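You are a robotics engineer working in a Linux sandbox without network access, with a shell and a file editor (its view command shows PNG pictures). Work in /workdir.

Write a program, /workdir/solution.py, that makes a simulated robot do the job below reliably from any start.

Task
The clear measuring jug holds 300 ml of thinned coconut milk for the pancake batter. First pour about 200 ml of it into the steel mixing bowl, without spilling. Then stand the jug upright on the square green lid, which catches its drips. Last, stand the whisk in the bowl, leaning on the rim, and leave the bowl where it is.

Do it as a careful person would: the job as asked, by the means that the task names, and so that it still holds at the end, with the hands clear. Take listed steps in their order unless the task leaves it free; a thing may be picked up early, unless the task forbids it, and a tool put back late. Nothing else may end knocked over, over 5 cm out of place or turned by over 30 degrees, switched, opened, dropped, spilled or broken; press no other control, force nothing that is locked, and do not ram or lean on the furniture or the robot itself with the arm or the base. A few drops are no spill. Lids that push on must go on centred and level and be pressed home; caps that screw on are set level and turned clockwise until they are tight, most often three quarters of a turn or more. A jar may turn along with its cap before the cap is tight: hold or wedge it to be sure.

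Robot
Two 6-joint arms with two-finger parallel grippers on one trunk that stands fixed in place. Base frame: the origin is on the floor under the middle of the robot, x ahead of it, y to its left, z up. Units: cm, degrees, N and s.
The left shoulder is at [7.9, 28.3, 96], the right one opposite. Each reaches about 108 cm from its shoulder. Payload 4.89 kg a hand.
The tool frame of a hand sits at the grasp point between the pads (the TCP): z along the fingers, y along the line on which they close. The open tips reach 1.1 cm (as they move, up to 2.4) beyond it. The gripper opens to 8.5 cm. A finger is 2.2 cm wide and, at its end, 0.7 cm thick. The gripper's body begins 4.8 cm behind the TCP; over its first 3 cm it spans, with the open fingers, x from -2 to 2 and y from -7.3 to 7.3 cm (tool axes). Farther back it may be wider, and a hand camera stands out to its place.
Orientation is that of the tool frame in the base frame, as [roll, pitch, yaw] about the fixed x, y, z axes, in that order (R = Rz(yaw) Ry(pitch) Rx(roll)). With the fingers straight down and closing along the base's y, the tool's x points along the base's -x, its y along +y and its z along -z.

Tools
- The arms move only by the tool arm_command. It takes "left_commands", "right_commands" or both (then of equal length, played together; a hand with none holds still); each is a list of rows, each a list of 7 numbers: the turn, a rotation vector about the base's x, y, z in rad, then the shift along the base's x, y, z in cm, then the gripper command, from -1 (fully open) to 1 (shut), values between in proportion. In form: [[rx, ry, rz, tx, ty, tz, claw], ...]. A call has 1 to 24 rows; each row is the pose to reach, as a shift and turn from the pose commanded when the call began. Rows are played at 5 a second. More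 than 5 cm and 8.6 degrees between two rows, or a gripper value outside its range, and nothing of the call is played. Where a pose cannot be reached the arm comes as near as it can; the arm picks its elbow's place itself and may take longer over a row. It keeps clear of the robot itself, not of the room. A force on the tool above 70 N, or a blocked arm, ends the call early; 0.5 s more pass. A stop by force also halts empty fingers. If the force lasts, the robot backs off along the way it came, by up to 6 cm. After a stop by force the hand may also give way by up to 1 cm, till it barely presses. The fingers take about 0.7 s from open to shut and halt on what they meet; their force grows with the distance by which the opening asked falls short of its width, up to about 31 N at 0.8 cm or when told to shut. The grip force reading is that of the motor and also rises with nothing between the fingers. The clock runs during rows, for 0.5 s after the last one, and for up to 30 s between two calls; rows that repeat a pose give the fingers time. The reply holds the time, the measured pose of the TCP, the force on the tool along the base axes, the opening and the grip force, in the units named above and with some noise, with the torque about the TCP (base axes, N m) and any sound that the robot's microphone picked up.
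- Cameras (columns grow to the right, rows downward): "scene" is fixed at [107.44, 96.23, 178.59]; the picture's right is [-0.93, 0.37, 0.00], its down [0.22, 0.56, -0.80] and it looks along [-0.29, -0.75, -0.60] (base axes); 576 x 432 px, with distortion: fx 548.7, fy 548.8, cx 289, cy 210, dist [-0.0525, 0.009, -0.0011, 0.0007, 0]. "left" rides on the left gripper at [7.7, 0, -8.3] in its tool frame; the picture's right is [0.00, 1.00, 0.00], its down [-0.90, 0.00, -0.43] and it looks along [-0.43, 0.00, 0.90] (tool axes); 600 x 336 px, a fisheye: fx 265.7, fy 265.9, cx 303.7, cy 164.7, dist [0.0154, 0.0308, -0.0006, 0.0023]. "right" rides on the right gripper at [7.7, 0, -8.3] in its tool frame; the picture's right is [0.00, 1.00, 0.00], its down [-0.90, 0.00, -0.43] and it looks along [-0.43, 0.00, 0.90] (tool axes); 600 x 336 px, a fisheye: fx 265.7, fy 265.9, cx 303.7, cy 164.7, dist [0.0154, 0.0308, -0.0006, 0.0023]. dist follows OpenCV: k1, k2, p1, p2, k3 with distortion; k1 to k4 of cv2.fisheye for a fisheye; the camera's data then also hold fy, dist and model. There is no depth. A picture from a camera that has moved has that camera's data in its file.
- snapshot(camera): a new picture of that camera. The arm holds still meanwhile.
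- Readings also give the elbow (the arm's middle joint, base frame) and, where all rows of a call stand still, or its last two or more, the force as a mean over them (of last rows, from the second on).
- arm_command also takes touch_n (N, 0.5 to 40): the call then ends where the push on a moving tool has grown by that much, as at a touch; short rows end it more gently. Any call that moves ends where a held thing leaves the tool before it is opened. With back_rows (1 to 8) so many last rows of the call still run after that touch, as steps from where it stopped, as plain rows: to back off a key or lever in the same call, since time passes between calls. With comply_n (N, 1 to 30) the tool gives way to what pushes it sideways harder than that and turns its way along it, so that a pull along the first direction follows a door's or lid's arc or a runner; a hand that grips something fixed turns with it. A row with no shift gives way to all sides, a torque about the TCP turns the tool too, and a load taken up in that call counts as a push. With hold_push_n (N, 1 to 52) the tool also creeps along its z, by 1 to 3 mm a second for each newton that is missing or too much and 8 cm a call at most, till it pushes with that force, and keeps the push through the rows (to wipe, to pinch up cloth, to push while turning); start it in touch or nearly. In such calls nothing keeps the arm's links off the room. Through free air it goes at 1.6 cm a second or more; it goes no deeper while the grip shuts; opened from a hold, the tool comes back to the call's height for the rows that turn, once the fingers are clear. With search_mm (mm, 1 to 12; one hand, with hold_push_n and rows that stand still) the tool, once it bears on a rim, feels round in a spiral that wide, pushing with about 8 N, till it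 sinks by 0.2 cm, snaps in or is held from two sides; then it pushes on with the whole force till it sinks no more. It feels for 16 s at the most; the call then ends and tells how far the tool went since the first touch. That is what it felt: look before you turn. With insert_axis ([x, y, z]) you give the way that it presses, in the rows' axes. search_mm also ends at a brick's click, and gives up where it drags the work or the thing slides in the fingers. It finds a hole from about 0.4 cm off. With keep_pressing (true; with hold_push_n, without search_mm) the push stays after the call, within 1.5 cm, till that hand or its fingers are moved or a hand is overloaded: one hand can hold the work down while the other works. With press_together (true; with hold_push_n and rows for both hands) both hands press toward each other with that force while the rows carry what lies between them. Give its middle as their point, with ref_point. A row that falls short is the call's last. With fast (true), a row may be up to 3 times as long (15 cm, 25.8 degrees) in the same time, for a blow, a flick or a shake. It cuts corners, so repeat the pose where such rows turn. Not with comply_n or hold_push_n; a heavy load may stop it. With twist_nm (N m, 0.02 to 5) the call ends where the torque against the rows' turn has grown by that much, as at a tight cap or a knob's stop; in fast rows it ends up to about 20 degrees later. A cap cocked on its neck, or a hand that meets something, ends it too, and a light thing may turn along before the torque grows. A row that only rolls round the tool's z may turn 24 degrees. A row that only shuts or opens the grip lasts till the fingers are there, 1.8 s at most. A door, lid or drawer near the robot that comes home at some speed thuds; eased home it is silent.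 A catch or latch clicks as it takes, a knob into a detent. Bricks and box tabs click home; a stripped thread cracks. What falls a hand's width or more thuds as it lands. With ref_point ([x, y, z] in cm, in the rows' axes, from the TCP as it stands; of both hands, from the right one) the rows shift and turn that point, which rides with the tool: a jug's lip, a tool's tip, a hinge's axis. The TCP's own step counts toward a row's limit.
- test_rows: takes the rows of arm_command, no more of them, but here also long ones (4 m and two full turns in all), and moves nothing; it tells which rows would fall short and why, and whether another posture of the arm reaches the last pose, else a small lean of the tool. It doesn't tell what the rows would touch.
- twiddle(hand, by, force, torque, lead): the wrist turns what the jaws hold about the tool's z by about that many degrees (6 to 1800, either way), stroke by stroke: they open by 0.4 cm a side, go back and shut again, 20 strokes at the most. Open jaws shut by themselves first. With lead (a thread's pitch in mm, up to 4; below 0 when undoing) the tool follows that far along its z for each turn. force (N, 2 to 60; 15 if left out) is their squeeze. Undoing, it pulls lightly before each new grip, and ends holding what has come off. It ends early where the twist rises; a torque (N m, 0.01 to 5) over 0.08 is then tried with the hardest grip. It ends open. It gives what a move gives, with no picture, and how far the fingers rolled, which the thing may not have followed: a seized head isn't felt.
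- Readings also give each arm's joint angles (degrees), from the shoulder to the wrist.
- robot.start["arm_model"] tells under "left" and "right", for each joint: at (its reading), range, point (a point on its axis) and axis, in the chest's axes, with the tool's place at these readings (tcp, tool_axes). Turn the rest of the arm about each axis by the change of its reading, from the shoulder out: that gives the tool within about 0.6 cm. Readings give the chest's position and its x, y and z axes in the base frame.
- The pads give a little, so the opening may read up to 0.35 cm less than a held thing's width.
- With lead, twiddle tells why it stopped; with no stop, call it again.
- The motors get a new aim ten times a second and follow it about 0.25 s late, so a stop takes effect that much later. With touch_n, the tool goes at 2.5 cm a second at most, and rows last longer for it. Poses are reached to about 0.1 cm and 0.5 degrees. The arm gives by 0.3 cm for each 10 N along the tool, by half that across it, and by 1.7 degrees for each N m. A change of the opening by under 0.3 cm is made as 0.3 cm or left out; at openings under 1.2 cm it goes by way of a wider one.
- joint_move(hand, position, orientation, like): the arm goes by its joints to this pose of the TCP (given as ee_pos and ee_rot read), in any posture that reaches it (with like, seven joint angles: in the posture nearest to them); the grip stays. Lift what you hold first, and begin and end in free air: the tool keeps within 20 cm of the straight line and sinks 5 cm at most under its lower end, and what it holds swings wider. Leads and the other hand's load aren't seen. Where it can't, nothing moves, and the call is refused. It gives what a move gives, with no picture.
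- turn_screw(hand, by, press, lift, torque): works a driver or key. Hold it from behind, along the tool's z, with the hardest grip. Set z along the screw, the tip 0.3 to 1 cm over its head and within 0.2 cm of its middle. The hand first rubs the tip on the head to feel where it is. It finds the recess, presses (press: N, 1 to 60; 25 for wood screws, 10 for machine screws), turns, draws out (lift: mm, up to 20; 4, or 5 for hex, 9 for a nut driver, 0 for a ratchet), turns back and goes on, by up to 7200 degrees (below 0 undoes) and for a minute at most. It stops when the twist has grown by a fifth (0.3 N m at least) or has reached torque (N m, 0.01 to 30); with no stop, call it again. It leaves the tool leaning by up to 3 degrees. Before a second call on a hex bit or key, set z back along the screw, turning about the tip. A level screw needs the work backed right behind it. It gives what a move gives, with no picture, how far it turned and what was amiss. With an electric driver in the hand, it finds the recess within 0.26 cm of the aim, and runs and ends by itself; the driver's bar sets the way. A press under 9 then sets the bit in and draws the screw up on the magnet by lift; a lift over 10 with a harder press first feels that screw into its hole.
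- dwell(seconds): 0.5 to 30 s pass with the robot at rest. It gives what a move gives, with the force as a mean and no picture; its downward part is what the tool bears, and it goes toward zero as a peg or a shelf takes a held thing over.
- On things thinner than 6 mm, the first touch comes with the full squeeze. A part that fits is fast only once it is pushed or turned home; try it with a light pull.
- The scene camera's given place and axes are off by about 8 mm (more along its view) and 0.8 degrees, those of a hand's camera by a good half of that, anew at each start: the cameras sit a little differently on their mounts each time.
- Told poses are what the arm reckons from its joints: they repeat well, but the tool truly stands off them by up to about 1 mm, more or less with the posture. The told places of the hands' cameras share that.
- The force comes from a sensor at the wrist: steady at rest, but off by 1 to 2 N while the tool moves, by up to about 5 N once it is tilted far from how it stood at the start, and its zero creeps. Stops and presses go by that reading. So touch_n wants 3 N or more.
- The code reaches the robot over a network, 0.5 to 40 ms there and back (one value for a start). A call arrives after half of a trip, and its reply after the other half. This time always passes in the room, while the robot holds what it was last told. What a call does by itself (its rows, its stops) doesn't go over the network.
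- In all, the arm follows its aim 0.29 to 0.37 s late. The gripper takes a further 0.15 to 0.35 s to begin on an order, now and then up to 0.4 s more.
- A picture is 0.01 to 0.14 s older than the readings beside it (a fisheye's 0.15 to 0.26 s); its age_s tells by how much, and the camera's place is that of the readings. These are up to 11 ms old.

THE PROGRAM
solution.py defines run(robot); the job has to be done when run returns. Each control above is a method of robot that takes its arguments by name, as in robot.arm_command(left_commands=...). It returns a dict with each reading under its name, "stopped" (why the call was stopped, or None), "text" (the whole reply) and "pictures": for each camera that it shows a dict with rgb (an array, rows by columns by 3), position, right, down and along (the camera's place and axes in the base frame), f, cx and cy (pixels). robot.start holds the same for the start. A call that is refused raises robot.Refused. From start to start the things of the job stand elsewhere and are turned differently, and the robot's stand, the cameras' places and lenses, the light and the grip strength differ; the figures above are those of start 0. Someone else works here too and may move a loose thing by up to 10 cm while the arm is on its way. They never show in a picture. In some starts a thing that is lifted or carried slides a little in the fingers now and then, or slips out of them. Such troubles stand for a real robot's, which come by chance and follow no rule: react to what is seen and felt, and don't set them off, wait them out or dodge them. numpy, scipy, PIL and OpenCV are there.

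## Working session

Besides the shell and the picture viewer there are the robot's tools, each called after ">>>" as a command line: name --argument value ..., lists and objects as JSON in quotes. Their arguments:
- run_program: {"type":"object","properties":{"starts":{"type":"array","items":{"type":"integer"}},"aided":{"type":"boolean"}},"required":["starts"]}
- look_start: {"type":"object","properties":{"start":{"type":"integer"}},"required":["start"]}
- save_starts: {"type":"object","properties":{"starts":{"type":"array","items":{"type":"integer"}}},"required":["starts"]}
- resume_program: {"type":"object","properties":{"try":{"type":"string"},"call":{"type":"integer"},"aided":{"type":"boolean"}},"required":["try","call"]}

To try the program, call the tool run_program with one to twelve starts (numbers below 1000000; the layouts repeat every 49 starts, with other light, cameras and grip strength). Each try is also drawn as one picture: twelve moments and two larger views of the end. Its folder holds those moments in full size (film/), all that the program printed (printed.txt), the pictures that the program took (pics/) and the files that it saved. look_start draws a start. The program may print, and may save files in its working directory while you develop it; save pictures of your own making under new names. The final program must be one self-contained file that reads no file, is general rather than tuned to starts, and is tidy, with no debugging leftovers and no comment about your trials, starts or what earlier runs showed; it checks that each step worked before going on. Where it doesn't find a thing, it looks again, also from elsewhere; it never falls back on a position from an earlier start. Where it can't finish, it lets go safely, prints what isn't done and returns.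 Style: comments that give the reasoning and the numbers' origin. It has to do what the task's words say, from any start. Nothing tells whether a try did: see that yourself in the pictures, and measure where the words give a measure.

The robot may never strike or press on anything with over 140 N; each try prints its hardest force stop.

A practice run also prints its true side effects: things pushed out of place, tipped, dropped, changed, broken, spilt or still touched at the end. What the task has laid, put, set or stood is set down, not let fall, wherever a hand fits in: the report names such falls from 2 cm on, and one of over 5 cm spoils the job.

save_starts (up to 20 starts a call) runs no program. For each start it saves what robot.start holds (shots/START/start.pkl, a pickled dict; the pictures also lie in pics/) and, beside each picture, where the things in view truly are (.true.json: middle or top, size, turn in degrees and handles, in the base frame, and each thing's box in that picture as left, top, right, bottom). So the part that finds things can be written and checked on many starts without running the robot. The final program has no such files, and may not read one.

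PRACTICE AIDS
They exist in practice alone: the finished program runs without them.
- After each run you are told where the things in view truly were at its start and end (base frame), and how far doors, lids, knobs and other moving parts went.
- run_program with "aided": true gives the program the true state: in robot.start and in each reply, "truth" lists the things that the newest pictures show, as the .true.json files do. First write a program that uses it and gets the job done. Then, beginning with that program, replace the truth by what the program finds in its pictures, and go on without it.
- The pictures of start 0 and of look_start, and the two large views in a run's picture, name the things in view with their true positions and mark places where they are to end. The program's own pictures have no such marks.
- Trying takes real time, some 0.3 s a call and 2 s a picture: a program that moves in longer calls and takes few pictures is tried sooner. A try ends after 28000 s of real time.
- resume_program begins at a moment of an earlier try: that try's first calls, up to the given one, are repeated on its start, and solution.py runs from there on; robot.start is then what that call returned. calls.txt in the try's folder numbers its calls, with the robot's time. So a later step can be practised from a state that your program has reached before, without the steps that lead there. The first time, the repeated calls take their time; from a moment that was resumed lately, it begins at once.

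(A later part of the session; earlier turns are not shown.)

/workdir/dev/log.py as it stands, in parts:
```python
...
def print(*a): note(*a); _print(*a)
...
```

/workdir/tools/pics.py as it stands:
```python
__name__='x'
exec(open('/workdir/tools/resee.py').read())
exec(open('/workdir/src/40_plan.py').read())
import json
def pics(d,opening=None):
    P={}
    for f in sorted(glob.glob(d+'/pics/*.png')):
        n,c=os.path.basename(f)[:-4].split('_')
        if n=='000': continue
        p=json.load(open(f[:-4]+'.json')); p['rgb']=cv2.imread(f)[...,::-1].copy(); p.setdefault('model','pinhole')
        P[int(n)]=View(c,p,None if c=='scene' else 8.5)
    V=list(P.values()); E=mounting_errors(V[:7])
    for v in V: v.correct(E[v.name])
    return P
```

View /workdir/runs/036_start811301/film.png

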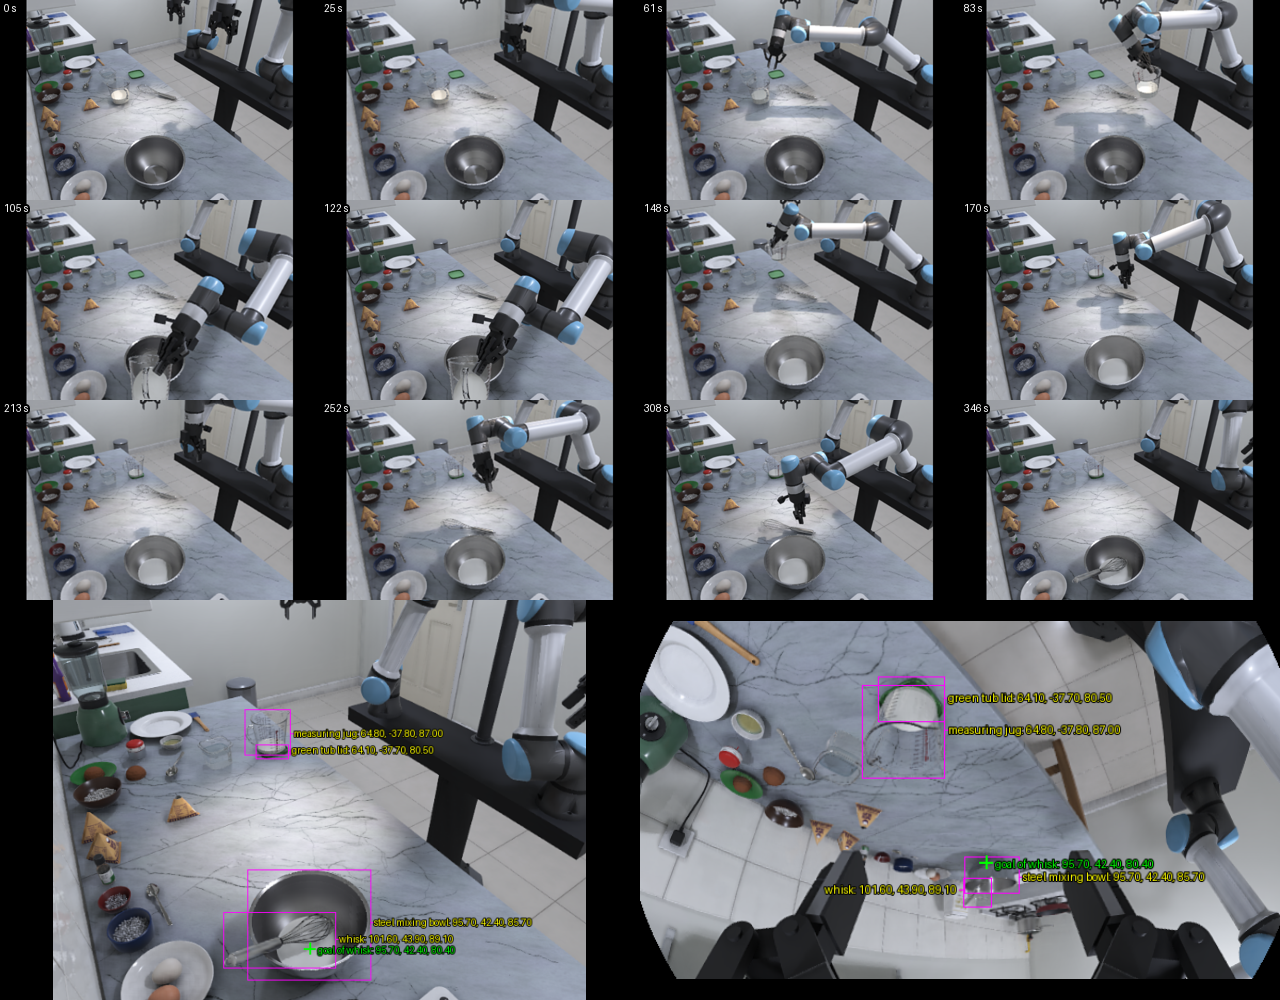

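View /workdir/v/pool.png

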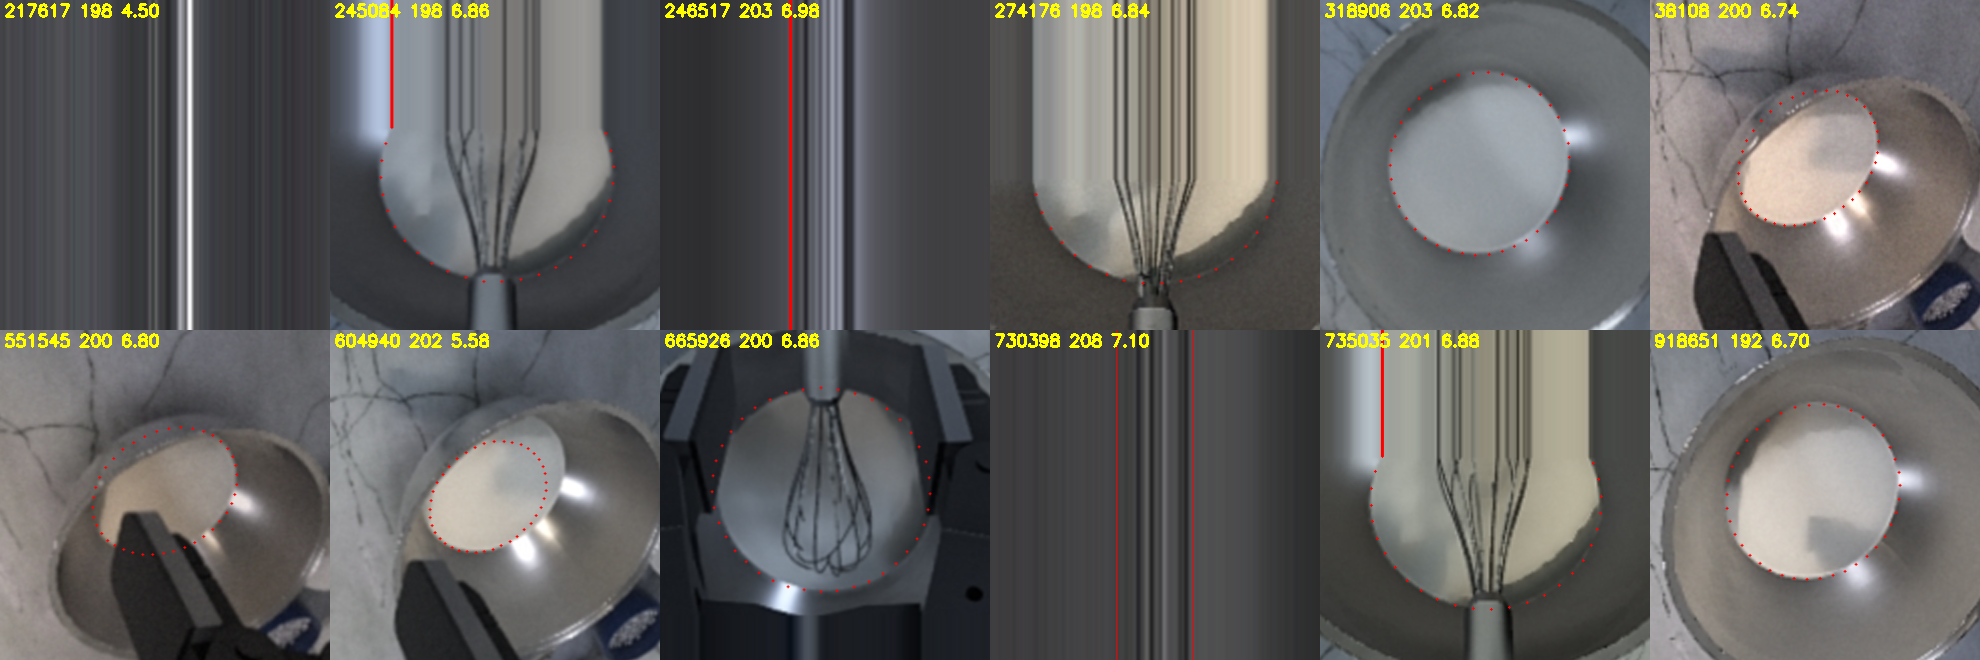

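```bash
cd /workdir; for s in 811301 811305 811304 811302 949023; do echo == $s; python3 - <<E
C=[l.split() for l in open('runs/036_start$s/calls.txt')]; t=[0]+[float(c[1]) for c in C]; k=''.join(c[3][0] for c in C)
import re
# takes: close look, approach, shut, lift, then what follows
for m in re.finditer('sssa{4,5}d',k):
    j=m.end()-1
    if 3.4<t[j-2]-t[j-3]<4.9: print(' take at call',j+1,f'{t[j]:.0f}s lift {t[j]-t[j-1]:.1f} then',' '.join(f'{k[i]}{t[i+1]-t[i]:.1f}' for i in range(j,j+16) if i<len(k)))
print(' end',len(k),t[-1])
E
done
```

```text
== 811301
 take at call 37 74s lift 1.5 then d1.0 d1.0 s0.0 a2.6 a3.8 a3.4 a3.3 a2.6 d1.0 s0.0 s0.0 s0.1 a1.6 d1.0 d1.0 s0.0
 take at call 111 180s lift 1.3 then d1.0 a4.0 a3.0 a1.4 a2.3 a2.8 d1.1 s0.0 a2.6 d1.0 s0.1 a3.0 a1.9 d1.0 s0.0 a3.5
 take at call 149 247s lift 1.5 then d1.0 a1.6 a2.5 d1.1 a3.2 a2.7 a2.2 a3.1 d1.0 s0.0 a2.7 d1.0 s0.0 a3.1 a1.8 d1.0
 take at call 189 317s lift 1.5 then d1.0 a1.7 a3.8 a1.9 d1.0 s0.0 s0.0 s0.0 a1.6 a1.7 d1.0 a1.2 a2.0 a1.6 a1.7 d1.0
 end 209 345.6
== 811305
 take at call 39 83s lift 1.5 then d1.1 d1.0 s0.0 a2.5 a3.8 a1.7 d1.0 d1.1 s0.0 a2.1 a2.2 a1.9 a1.9 d1.1 s0.0 s0.0
 take at call 70 134s lift 1.5 then d1.0 d1.1 s0.0 a2.3 d1.0 a3.4 a2.7 a2.1 a2.9 d1.0 s0.1 a2.7 d1.0 s0.1 a3.1 a1.9
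 take at call 217 385s lift 1.5 then d1.1 d1.0 s0.0 a2.6 a2.6 d1.1 s0.0 s0.0 s0.1 a2.1 a1.7 d1.1 d1.0 s0.0 a2.2 a2.1
 end 300 517.8
== 811304
 take at call 38 80s lift 1.4 then d1.0 d1.0 s0.0 a2.4 a1.5 a1.6 d1.0 d1.0 s0.0 a2.0 a2.1 a1.6 a1.7 d1.0 s0.1 s0.0
 take at call 70 131s lift 1.3 then d1.1 d1.0 s0.0 a2.3 a2.2 d1.0 s0.0 s0.0 s0.0 a1.8 d1.0 d1.0 s0.0 a2.1 a1.7 d1.0
 take at call 152 237s lift 1.4 then d1.0 a1.2 d1.1 a4.0 a1.9 a2.8 d1.1 s0.0 a2.6 d1.0 s0.0 a3.0 a1.8 d1.0 s0.0 a3.4
 take at call 191 303s lift 1.4 then d1.0 a1.6 a3.6 d1.0 s0.0 s0.0 s0.0 a1.6 a1.6 d1.0 a1.2 a1.5 a1.8 a1.8 d1.0 s0.0
 end 210 329.3
== 811302
 take at call 37 76s lift 1.4 then d1.0 d1.0 s0.0 a1.9 d1.1 a4.2 a1.4 a2.3 a3.7 d1.0 s0.0 a2.7 d1.0 s0.0 a3.0 a1.9
 take at call 80 155s lift 1.5 then d1.0 d1.0 s0.0 a2.4 a2.5 d1.0 s0.0 s0.0 s0.1 a1.7 d1.1 d1.0 s0.0 a2.3 a1.7 d1.0
 take at call 162 264s lift 1.4 then d1.0 a1.6 a3.8 d1.0 s0.0 s0.1 s0.0 a1.7 a1.6 d1.0 a1.2 a1.6 a1.7 a1.8 d1.0 s0.0
 end 181 289.3
== 949023
 take at call 35 71s lift 1.5 then d1.0 d1.0 s0.0 a2.6 a3.3 d1.0 s0.1 s0.0 s0.0 a1.8 d1.0 d1.0 s0.1 a2.1 a1.7 d1.0
 take at call 116 182s lift 1.4 then d1.0 a3.9 a3.1 a2.3 a3.0 d1.1 s0.0 a2.8 d1.0 s0.0 a3.2 a1.9 d1.0 s0.0 a3.5 a1.7
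 take at call 153 249s lift 1.5 then d1.0 a1.7 a3.7 d1.0 s0.0 s0.1 s0.0 a1.7 a1.7 d1.0 a1.4 a1.5 a1.9 a1.9 d1.0 s0.0
 end 173 276.6
```

View /workdir/runs/036_start811305/film.png

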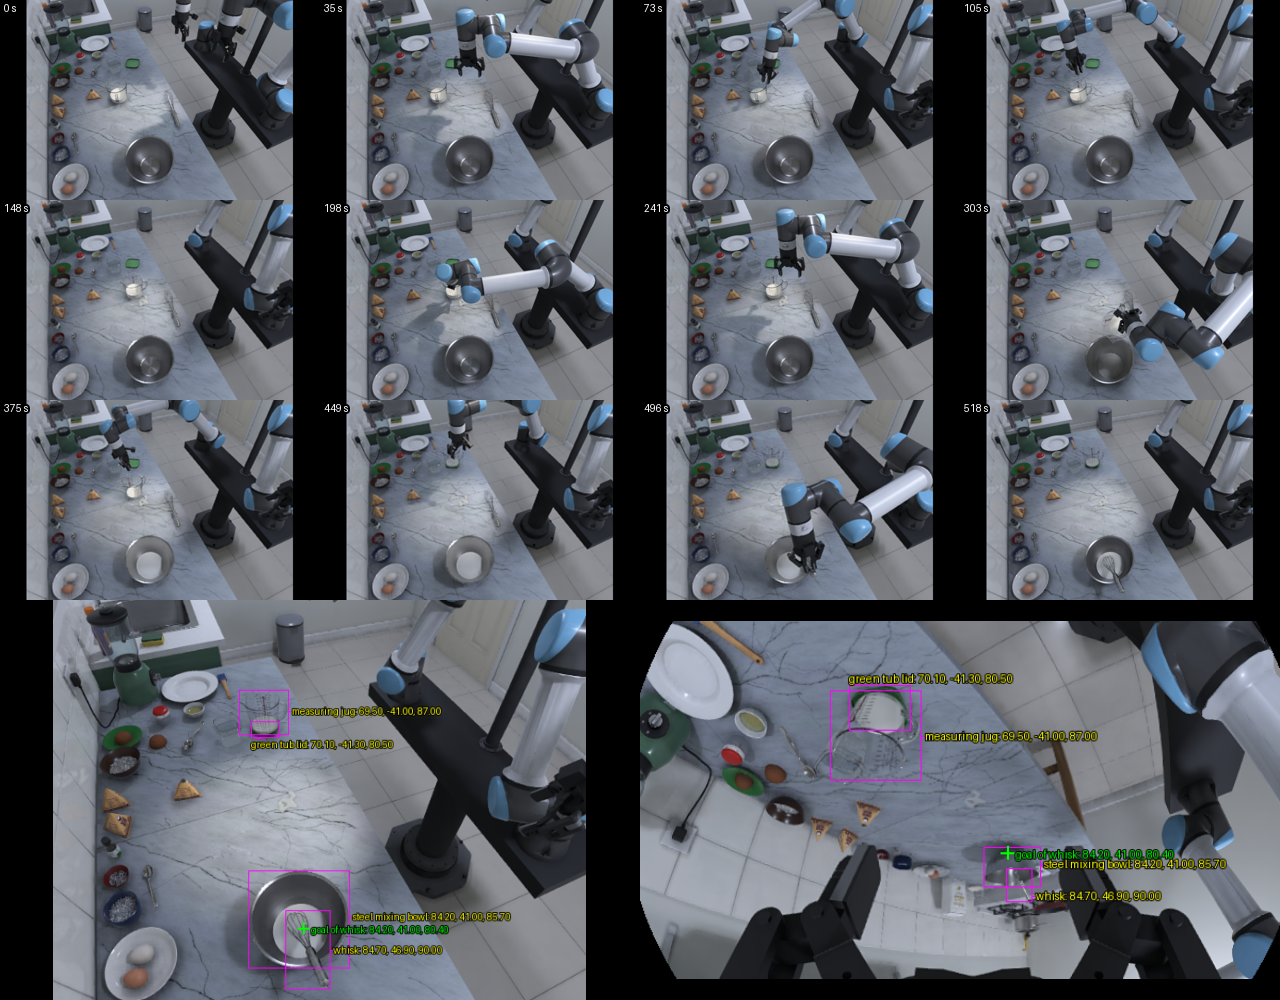

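View /workdir/runs/036_start811302/film.png

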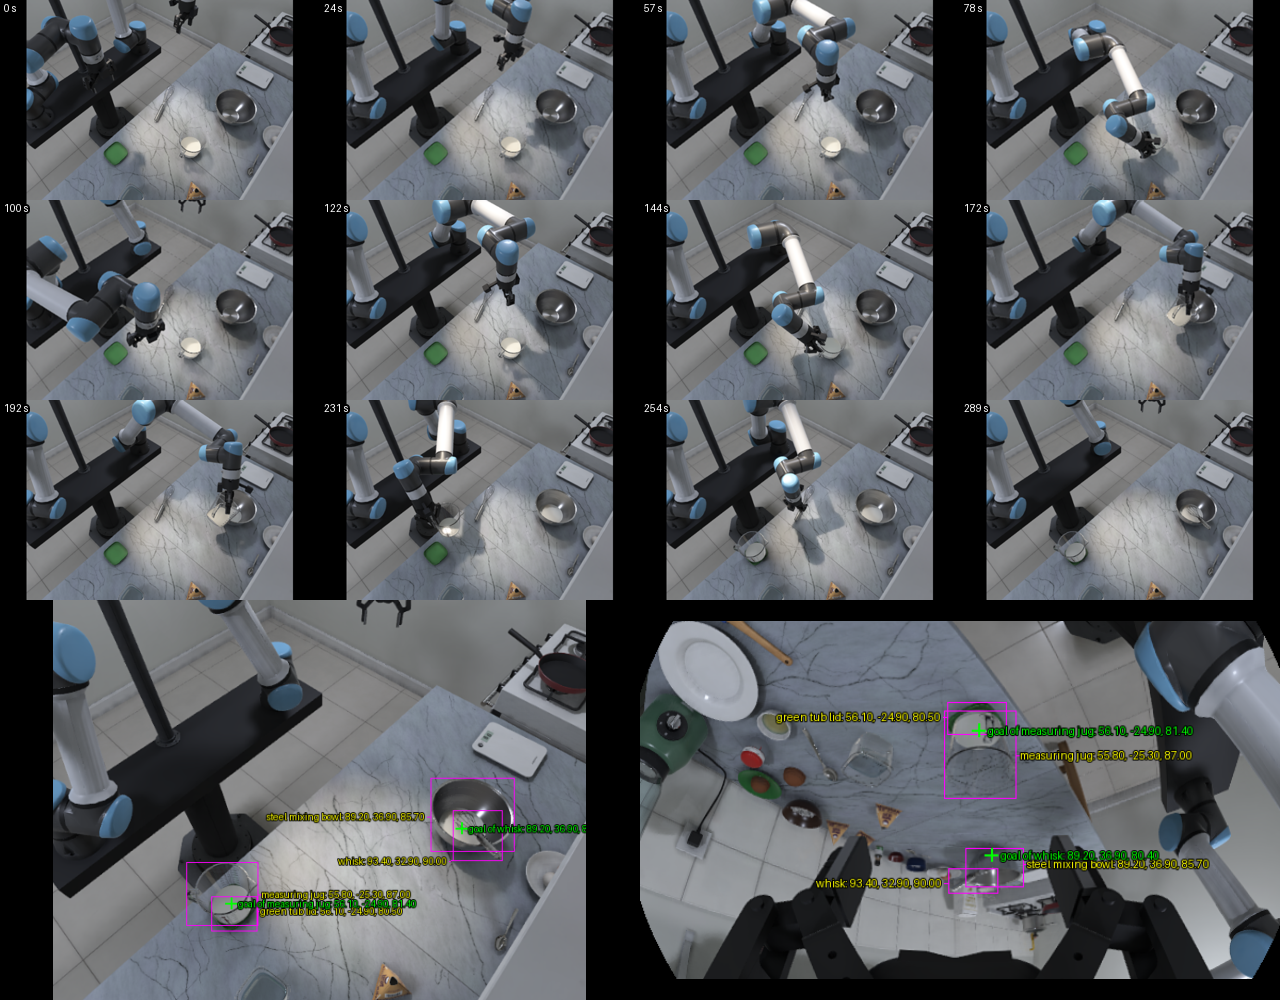

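```bash
cd /workdir; awk '{printf "%s:%s:%s ", $1,$2,substr($4,1,1)}' runs/036_start811305/calls.txt; echo; ls runs/036_start811305/pics | grep png | tr '\n' ' '
```

```text
1:3.0:a 2:4.9:a 3:5.9:d 4:5.9:s 5:8.7:a 6:9.7:d 7:9.7:s 8:12.9:a 9:14.8:a 10:15.8:d 11:15.8:s 12:19.4:a 13:21.1:a 14:24.0:a 15:25.0:d 16:25.1:s 17:27.8:a 18:28.8:d 19:28.9:s 20:32.0:a 21:33.9:a 22:35.0:d 23:35.0:s 24:35.0:s 25:59.5:a 26:61.2:a 27:63.5:a 28:66.9:a 29:70.0:a 30:71.5:a 31:72.5:d 32:72.5:s 33:72.6:s 34:72.6:s 35:75.7:a 36:79.8:a 37:81.7:a 38:83.2:a 39:84.3:d 40:85.3:d 41:85.3:s 42:87.8:a 43:91.6:a 44:93.3:a 45:94.3:d 46:95.4:d 47:95.4:s 48:97.5:a 49:99.7:a 50:101.6:a 51:103.5:a 52:104.6:d 53:104.6:s 54:104.6:s 55:104.7:s 56:110.6:a 57:112.1:a 58:114.2:a 59:116.3:a 60:119.6:a 61:122.7:a 62:123.8:d 63:123.8:s 64:123.8:s 65:123.8:s 66:127.0:a 67:131.1:a 68:132.8:a 69:134.3:a 70:135.3:d 71:136.4:d 72:136.4:s 73:138.7:a 74:139.7:d 75:143.1:a 76:145.8:a 77:147.9:a 78:150.8:a 79:151.8:d 80:151.9:s 81:154.6:a 82:155.6:d 83:155.7:s 84:158.8:a 85:160.7:a 86:161.7:d 87:161.8:s 88:165.3:a 89:167.0:a 90:169.9:a 91:171.0:d 92:171.0:s 93:173.8:a 94:174.8:d 95:174.8:s 96:177.9:a 97:179.9:a 98:181.0:d 99:181.0:s 100:181.0:s 101:194.3:a 102:196.8:a 103:197.9:d 104:197.9:s 105:197.9:s 106:198.0:s 107:204.0:a 108:205.5:a 109:207.9:a 110:210.8:a 111:211.9:d 112:211.9:s 113:214.6:a 114:215.7:d 115:215.7:s 116:218.8:a 117:220.7:a 118:221.8:d 119:221.8:s 120:225.3:a 121:227.1:a 122:230.1:a 123:231.2:d 124:231.2:s 125:233.9:a 126:234.9:d 127:235.0:s 128:238.1:a 129:240.0:a 130:241.0:d 131:241.1:s 132:241.1:s 133:253.6:a 134:256.1:a 135:260.2:a 136:262.1:a 137:263.6:a 138:264.7:d 139:265.7:d 140:265.7:s 141:268.2:a 142:271.5:a 143:272.5:d 144:272.5:s 145:272.6:s 146:272.6:s 147:274.4:a 148:275.4:d 149:276.4:d 150:276.5:s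 151:278.9:a 152:280.6:a 153:281.6:d 154:282.6:d 155:282.7:s 156:285.1:d 157:285.1:s 158:285.2:s 159:285.2:s 160:287.0:a 161:291.7:a 162:296.2:d 163:298.1:a 164:299.2:d 165:300.2:d 166:300.2:s 167:302.6:d 168:302.7:s 169:302.7:s 170:302.7:s 171:304.9:a 172:308.4:a 173:312.9:d 174:315.1:a 175:316.1:d 176:317.1:d 177:317.1:s 178:319.5:d 179:319.5:s 180:319.5:s 181:319.6:s 182:322.0:a 183:324.9:a 184:329.4:d 185:331.7:a 186:332.8:d 187:333.8:d 188:333.8:s 189:336.9:a 190:338.0:a 191:342.8:a 192:344.5:a 193:345.6:d 194:346.6:d 195:346.6:s 196:348.8:a 197:351.2:a 198:353.0:a 199:354.7:a 200:355.7:d 201:355.7:s 202:355.8:s 203:355.8:s 204:362.8:a 205:364.9:a 206:367.2:a 207:369.4:a 208:373.5:a 209:374.5:d 210:374.6:s 211:374.6:s 212:374.6:s 213:377.8:a 214:381.9:a 215:383.8:a 216:385.3:a 217:386.4:d 218:387.4:d 219:387.4:s 220:390.0:a 221:392.6:a 222:393.7:d 223:393.7:s 224:393.7:s 225:393.8:s 226:395.9:a 227:397.6:a 228:398.7:d 229:399.7:d 230:399.7:s 231:401.9:a 232:404.0:a 233:405.9:a 234:407.8:a 235:408.9:d 236:408.9:s 237:408.9:s 238:409.0:s 239:413.2:a 240:414.8:a 241:416.9:a 242:418.8:a 243:422.1:a 244:424.9:a 245:425.9:d 246:425.9:s 247:425.9:s 248:426.0:s 249:431.0:a 250:433.3:a 251:435.0:a 252:438.0:a 253:439.1:d 254:439.1:s 255:441.8:a 256:442.8:d 257:442.9:s 258:446.0:a 259:447.9:a 260:448.9:d 261:449.0:s 262:452.5:a 263:454.2:a 264:458.1:a 265:459.1:d 266:459.2:s 267:462.8:a 268:463.9:d 269:463.9:s 270:467.0:a 271:468.9:a 272:470.0:d 273:470.0:s 274:470.0:s 275:479.2:a 276:481.8:a 277:485.9:a 278:487.8:a 279:489.3:a 280:490.3:d 281:492.1:a 282:495.5:a 283:496.5:d 284:496.6:s 285:496.6:s 286:496.6:s 287:498.4:a 288:500.1:a 289:501.1:d 290:502.4:a 291:504.2:a 292:505.9:a 293:507.8:a 294:508.8:d 295:508.9:s 296:508.9:s 297:508.9:s 298:513.2:a 299:515.9:a 300:517.8:a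 
000_left.png 000_right.png 000_scene.png 005_right.png 008_right.png 013_right.png 020_left.png 023_left.png 028_left.png 029_scene.png 040_right.png 041_left.png 042_scene.png 051_right.png 058_right.png 066_right.png 067_left.png 068_scene.png 078_left.png 079_right.png 080_scene.png 088_left.png 098_right.png 101_right.png 106_right.png 112_left.png 115_left.png 120_left.png 121_scene.png 126_left.png 127_right.png 128_scene.png 135_right.png 138_right.png 142_right.png 148_left.png 151_left.png 156_left.png 157_scene.png 166_left.png 171_left.png 172_right.png 173_scene.png 177_left.png 182_left.png 184_left.png 185_right.png 186_scene.png 193_left.png 196_left.png 197_right.png 198_scene.png 205_left.png 208_left.png 209_right.png 210_scene.png 217_left.png 225_left.png 232_left.png 233_right.png 234_scene.png 241_right.png 243_left.png 244_scene.png 251_right.png 255_right.png 256_left.png 257_scene.png 262_right.png 268_right.png 269_left.png 270_scene.png 278_left.png 279_right.png 280_scene.png 286_right.png 289_right.png 294_right.png 299_left.png 302_left.png 306_left.png 307_scene.png 318_left.png 319_right.png 320_scene.png 329_left.png 330_right.png 331_scene.png 
```

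```bash
cd /workdir; export OMP_NUM_THREADS=1 OPENBLAS_NUM_THREADS=1; (python3 tools/slides.py runs/031_* runs/032_* runs/033_* > /tmp/sl1.txt 2>&1 & python3 tools/slides.py runs/034_* runs/035_* runs/036_* > /tmp/sl2.txt 2>&1 & wait); cat /tmp/sl1.txt /tmp/sl2.txt | sed -E 's/ rx [-0-9]+//g; s/ [0-9]+ml//g; s/_start/ /'
```

```text
031 1003  | 82s lean 36: 0.69 slid -0.2 ry 2
031 10935  | 85s lean 36: 0.66 slid 0.1 ry -0
031 12060  | 79s lean 20: 0.58 slid -0.4 ry 2 | 119s lean 24: 0.58 slid 0.4 ry 1
031 13191  | 82s lean 24: 0.44 slid 0.8 ry 3
031 2117  | 83s lean 24: 0.64 slid 0.1 ry 2
031 3250  | 81s lean 36: 0.34 slid 0.2 ry 0 | 264s lean 20: 0.30 slid 0.2 ry 1
031 4388  | 86s lean 20: 0.49 slid -0.1 ry 2 | 97s lean 20: 0.50 slid 0.8 ry -1 | 138s lean 36: 0.54 slid 0.0 ry 1
031 5421  | 79s lean 36: 0.49 slid -0.1 ry 2 | 123s lean 24: 0.59 slid 0.4 ry 1
031 6574  | 82s lean 36: 0.67 slid 0.1 ry -0 | 212s lean 36: 0.60 slid 0.3 ry 1
031 7609  | 89s lean 20: 0.53 slid -0.1 ry 0 | 100s lean 20: 0.45 slid -0.3 ry -0 | 176s lean 24: 0.59 slid 0.8 ry -1
031 8746  | 76s lean 24: 0.46 slid 0.8 ry -0
031 9812  | 88s lean 20: 0.59 slid 0.7 ry 1 ?? | 140s lean 36: 0.53 slid 0.0 ry 1
032 129389  | 76s lean 36: 0.66 slid 3.0 ry -0 | 164s lean 36: 0.75 slid -0.3 ry 2 | 241s lean 36: 0.79 slid -0.0 ry 2
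032 158570  | 80s lean 20: 0.62 slid -0.1 ry 1 | 118s lean 24: 0.66 slid 0.7 ry 0
032 178392  | 82s lean 36: 0.63 slid 0.0 ry 1
032 242020  | 81s lean 36: 0.27 slid 0.1 ry 1
032 285954  | 77s lean 24: 0.60 slid 0.1 ry 2
032 323373  | 88s lean 20: 0.57 slid -0.2 ry 2 | 137s lean 24: 0.59 slid -0.0 ry 1
032 447694  | 86s lean 20: 0.39 slid -0.1 ry 1 | 97s lean 20: 0.51 slid -0.1 ry 0 | 139s lean 24: 0.49 slid 0.6 ry 1
032 574150  | 82s lean 12: 0.61 slid -0.0 ry 1
032 688985  | 76s lean 24: 0.51 slid 0.7 ry -0
032 72357  | 77s lean 24: 0.39 slid 1.0 ry 3
032 785937  | 83s lean 36: 0.54 slid 0.1 ry 2
032 786718  | 83s lean 36: 0.67 slid -0.0 ry 2
033 155636  | 86s lean 20: 0.54 slid 0.6 ry 0 ?? | 191s lean 36: 0.60 slid 0.0 ry 2
033 242731  | 71s lean 24: 0.46 slid -0.2 ry 1
033 28721  | 73s lean 36: 0.44 slid 0.3 ry 1
033 295212  | 86s lean 20: 0.48 slid -0.1 ry 1 | 135s lean 36: 0.67 slid 0.1 ry 1
033 317597  | 80s lean 24: 0.69 slid -0.3 ry 1
033 503517  | 83s lean 20: 0.65 slid -0.1 ry 0 | 131s lean 36: 0.38 slid 0.3 ry 1
033 504179  | 77s lean 36: 0.69 slid 0.2 ry 1 | 248s lean 20: 0.48 slid 3.0 ry -1
033 516217  | 81s lean 20: 0.51 slid -0.0 ry 1 | 93s lean 20: 0.45 slid 1.1 ry -1 | 131s lean 24: 0.57 slid 0.6 ry 1
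033 756097  | 85s lean 20: 0.43 slid -0.2 ry 2 | 97s lean 20: 0.36 slid 0.8 ry 2 | 137s lean 36: 0.61 slid 2.6 ry 1 | 225s lean 36: 0.60 slid 0.2 ry 1
033 786824  | 78s lean 36: 0.49 slid 0.6 ry 9 | 120s lean 24: 0.56 slid 0.1 ry 2
033 915559  | 81s lean 48: 0.41 slid 0.1 ry 0 | 122s lean 36: 0.55 slid -0.2 ry 3
033 948583  | 76s lean 24: 0.45 slid -0.1 ry 4
034 129389  | 74s lean 36: 0.72 slid 1.9 ry 5 | 186s lean 24: 0.79 slid -0.1 ry 5
034 369841  | 80s lean 20: 0.55 slid -0.4 ry 1 | 124s lean 36: 0.67 slid -0.2 ry 1
034 400235  | 74s lean 24: 0.51 slid 0.5 ry 4
034 452240  | 72s lean 12: 0.59 slid -0.2 ry 1
034 504179  | 76s lean 36: 0.69 slid 0.2 ry 1
034 668434  | 73s lean 24: 0.46 slid -0.0 ry 1
034 828454  | 82s lean 20: 0.53 slid -0.3 ry -0 | 135s lean 36: 0.49 slid 0.3 ry 2
034 830318  | 84s lean 20: 0.51 slid 0.8 ry -1 | 137s lean 24: 0.61 slid 0.0 ry 0
034 855731  | 73s lean 24: 0.43 slid 0.1 ry 1
034 932739  | 72s lean 24: 0.42 slid 0.2 ry -0
034 961072  | 72s lean 20: 0.50 slid -0.5 ry 1 | 114s lean 36: 0.44 slid -0.1 ry 1
034 97530  | 73s lean 36: 0.42 slid 0.1 ry 1 | 145s lean 24: 0.56 slid 1.0 ry -1
035 217617  | 76s lean 36: 0.68 slid 0.1 ry 1
035 245084  | 75s lean 20: 0.58 slid 0.2 ry 1 | 118s lean 36: 0.51 slid 0.1 ry 1
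035 246517  | 72s lean 36: 0.60 slid 0.1 ry 3
035 274176  | 77s lean 36: 0.61 slid 0.1 ry 1
035 318906  | 83s lean 20: 0.48 slid 0.5 ry -1 | 135s lean 24: 0.58 slid 0.7 ry -0
035 38108  | 129s lean 20: 0.52 slid -0.1 ry 1 | 171s lean 36: 0.65 slid 0.1 ry 1
035 551545  | 71s lean 36: 0.53 slid 0.0 ry 2
035 604940  | 74s lean 20: 0.45 slid 0.2 ry 4 | 117s lean 36: 0.62 slid 0.1 ry 2
035 665926  | 75s lean 20: 0.50 slid -0.2 ry 0 | 108s lean 24: 0.56 slid 0.3 ry 1
035 730398  | 71s lean 24: 0.57 slid 0.4 ry 0
035 735035  | 75s lean 20: 0.57 slid 0.6 ry 0 | 120s lean 36: 0.66 slid 0.1 ry 1
035 918651  | 72s lean 24: 0.58 slid 0.2 ry 1
036 205217  | 78s lean 36: 0.51 slid 0.1 ry 2 | 209s lean 36: 0.55 slid 0.2 ry 1
036 462459  | 85s lean 20: 0.68 slid -0.2 ry 1 ?? | 127s lean 36: 0.51 slid -0.0 ry 1
036 638458  | 70s lean 24: 0.57 slid 0.6 ry 0
036 665680  | 73s lean 20: 0.58 slid -0.1 ry 1 | 115s lean 24: 0.56 slid 0.3 ry 0
036 675122  | 79s lean 20: 0.45 slid -0.1 ry 1 | 124s lean 24: 0.63 slid -0.0 ry 1
036 811301  | 76s lean 36: 0.57 slid 0.1 ry 0
036 811302  | 78s lean 36: 0.31 slid 0.1 ry 0 | 157s lean 36: 0.31 slid 0.1 ry 2
036 811303  | 79s lean 24: 0.67 slid 0.5 ry -0
036 811304  | 82s lean 20: 0.43 slid 0.1 ry 0 | 133s lean 36: 0.48 slid 0.6 ry 1
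036 811305  | 85s lean 20: 0.47 slid -0.1 ry 1 | 136s lean 36: 0.44 slid 0.1 ry 2 | 266s lean 36: 0.61 slid 0.4 ry 3 | 387s lean 20: 0.35 slid 3.1 ry -1
036 926502  | 78s lean 24: 0.64 slid 0.8 ry -0
036 949023  | 73s lean 24: 0.68 slid 0.6 ry 4
```

```bash
cd /workdir && md5sum solution.py && cat src/*.py | md5sum && wc -l solution.py && ls runs | tail -40 && grep -n "POURING_GRIPS" -A12 src/40_plan.py | head -80
```

```text
026c2fd2af0ad3a851bd96c1eab84353  solution.py
026c2fd2af0ad3a851bd96c1eab84353  -
1390 solution.py
033_start756097
033_start786824
033_start915559
033_start948583
034_start129389
034_start369841
034_start400235
034_start452240
034_start504179
034_start668434
034_start828454
034_start830318
034_start855731
034_start932739
034_start961072
034_start97530
035_start217617
035_start245084
035_start246517
035_start274176
035_start318906
035_start38108
035_start551545
035_start604940
035_start665926
035_start730398
035_start735035
035_start918651
036_start205217
036_start462459
036_start638458
036_start665680
036_start675122
036_start811301
036_start811302
036_start811303
036_start811304
036_start811305
036_start926502
036_start949023
36:POURING_GRIPS = [(rim_grip(angle, side, lean), abs(lean - 24) / 20)
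37-                 for angle, side, lean in itertools.product((153, -153), (1, -1), (12, 24, 36))]
38-CARRYING_GRIPS = [(rim_grip(sign * angle, side, lean), (lean - 20) / 14) for sign, angle, side, lean
39-                  in itertools.product((1, -1), range(50, 151, 10), (1, -1), (20, 34, 48))]
40-WHISK_GRIPS = [(whisk_grip(side, lean), abs(lean - 10) / 20 + (side < 0))
41-               for side, lean in itertools.product((1, -1), (-10, 10, 25, 40, 52))]
42-
43-
44-def tipped(tilt):
45-    """The jug tipped about its lip, which stays 4 cm short of the spot that is poured at.
46-
47-    The lip comes down as far as leaves 2 cm between the jug's belly and the bowl's rim.
48-    """
```

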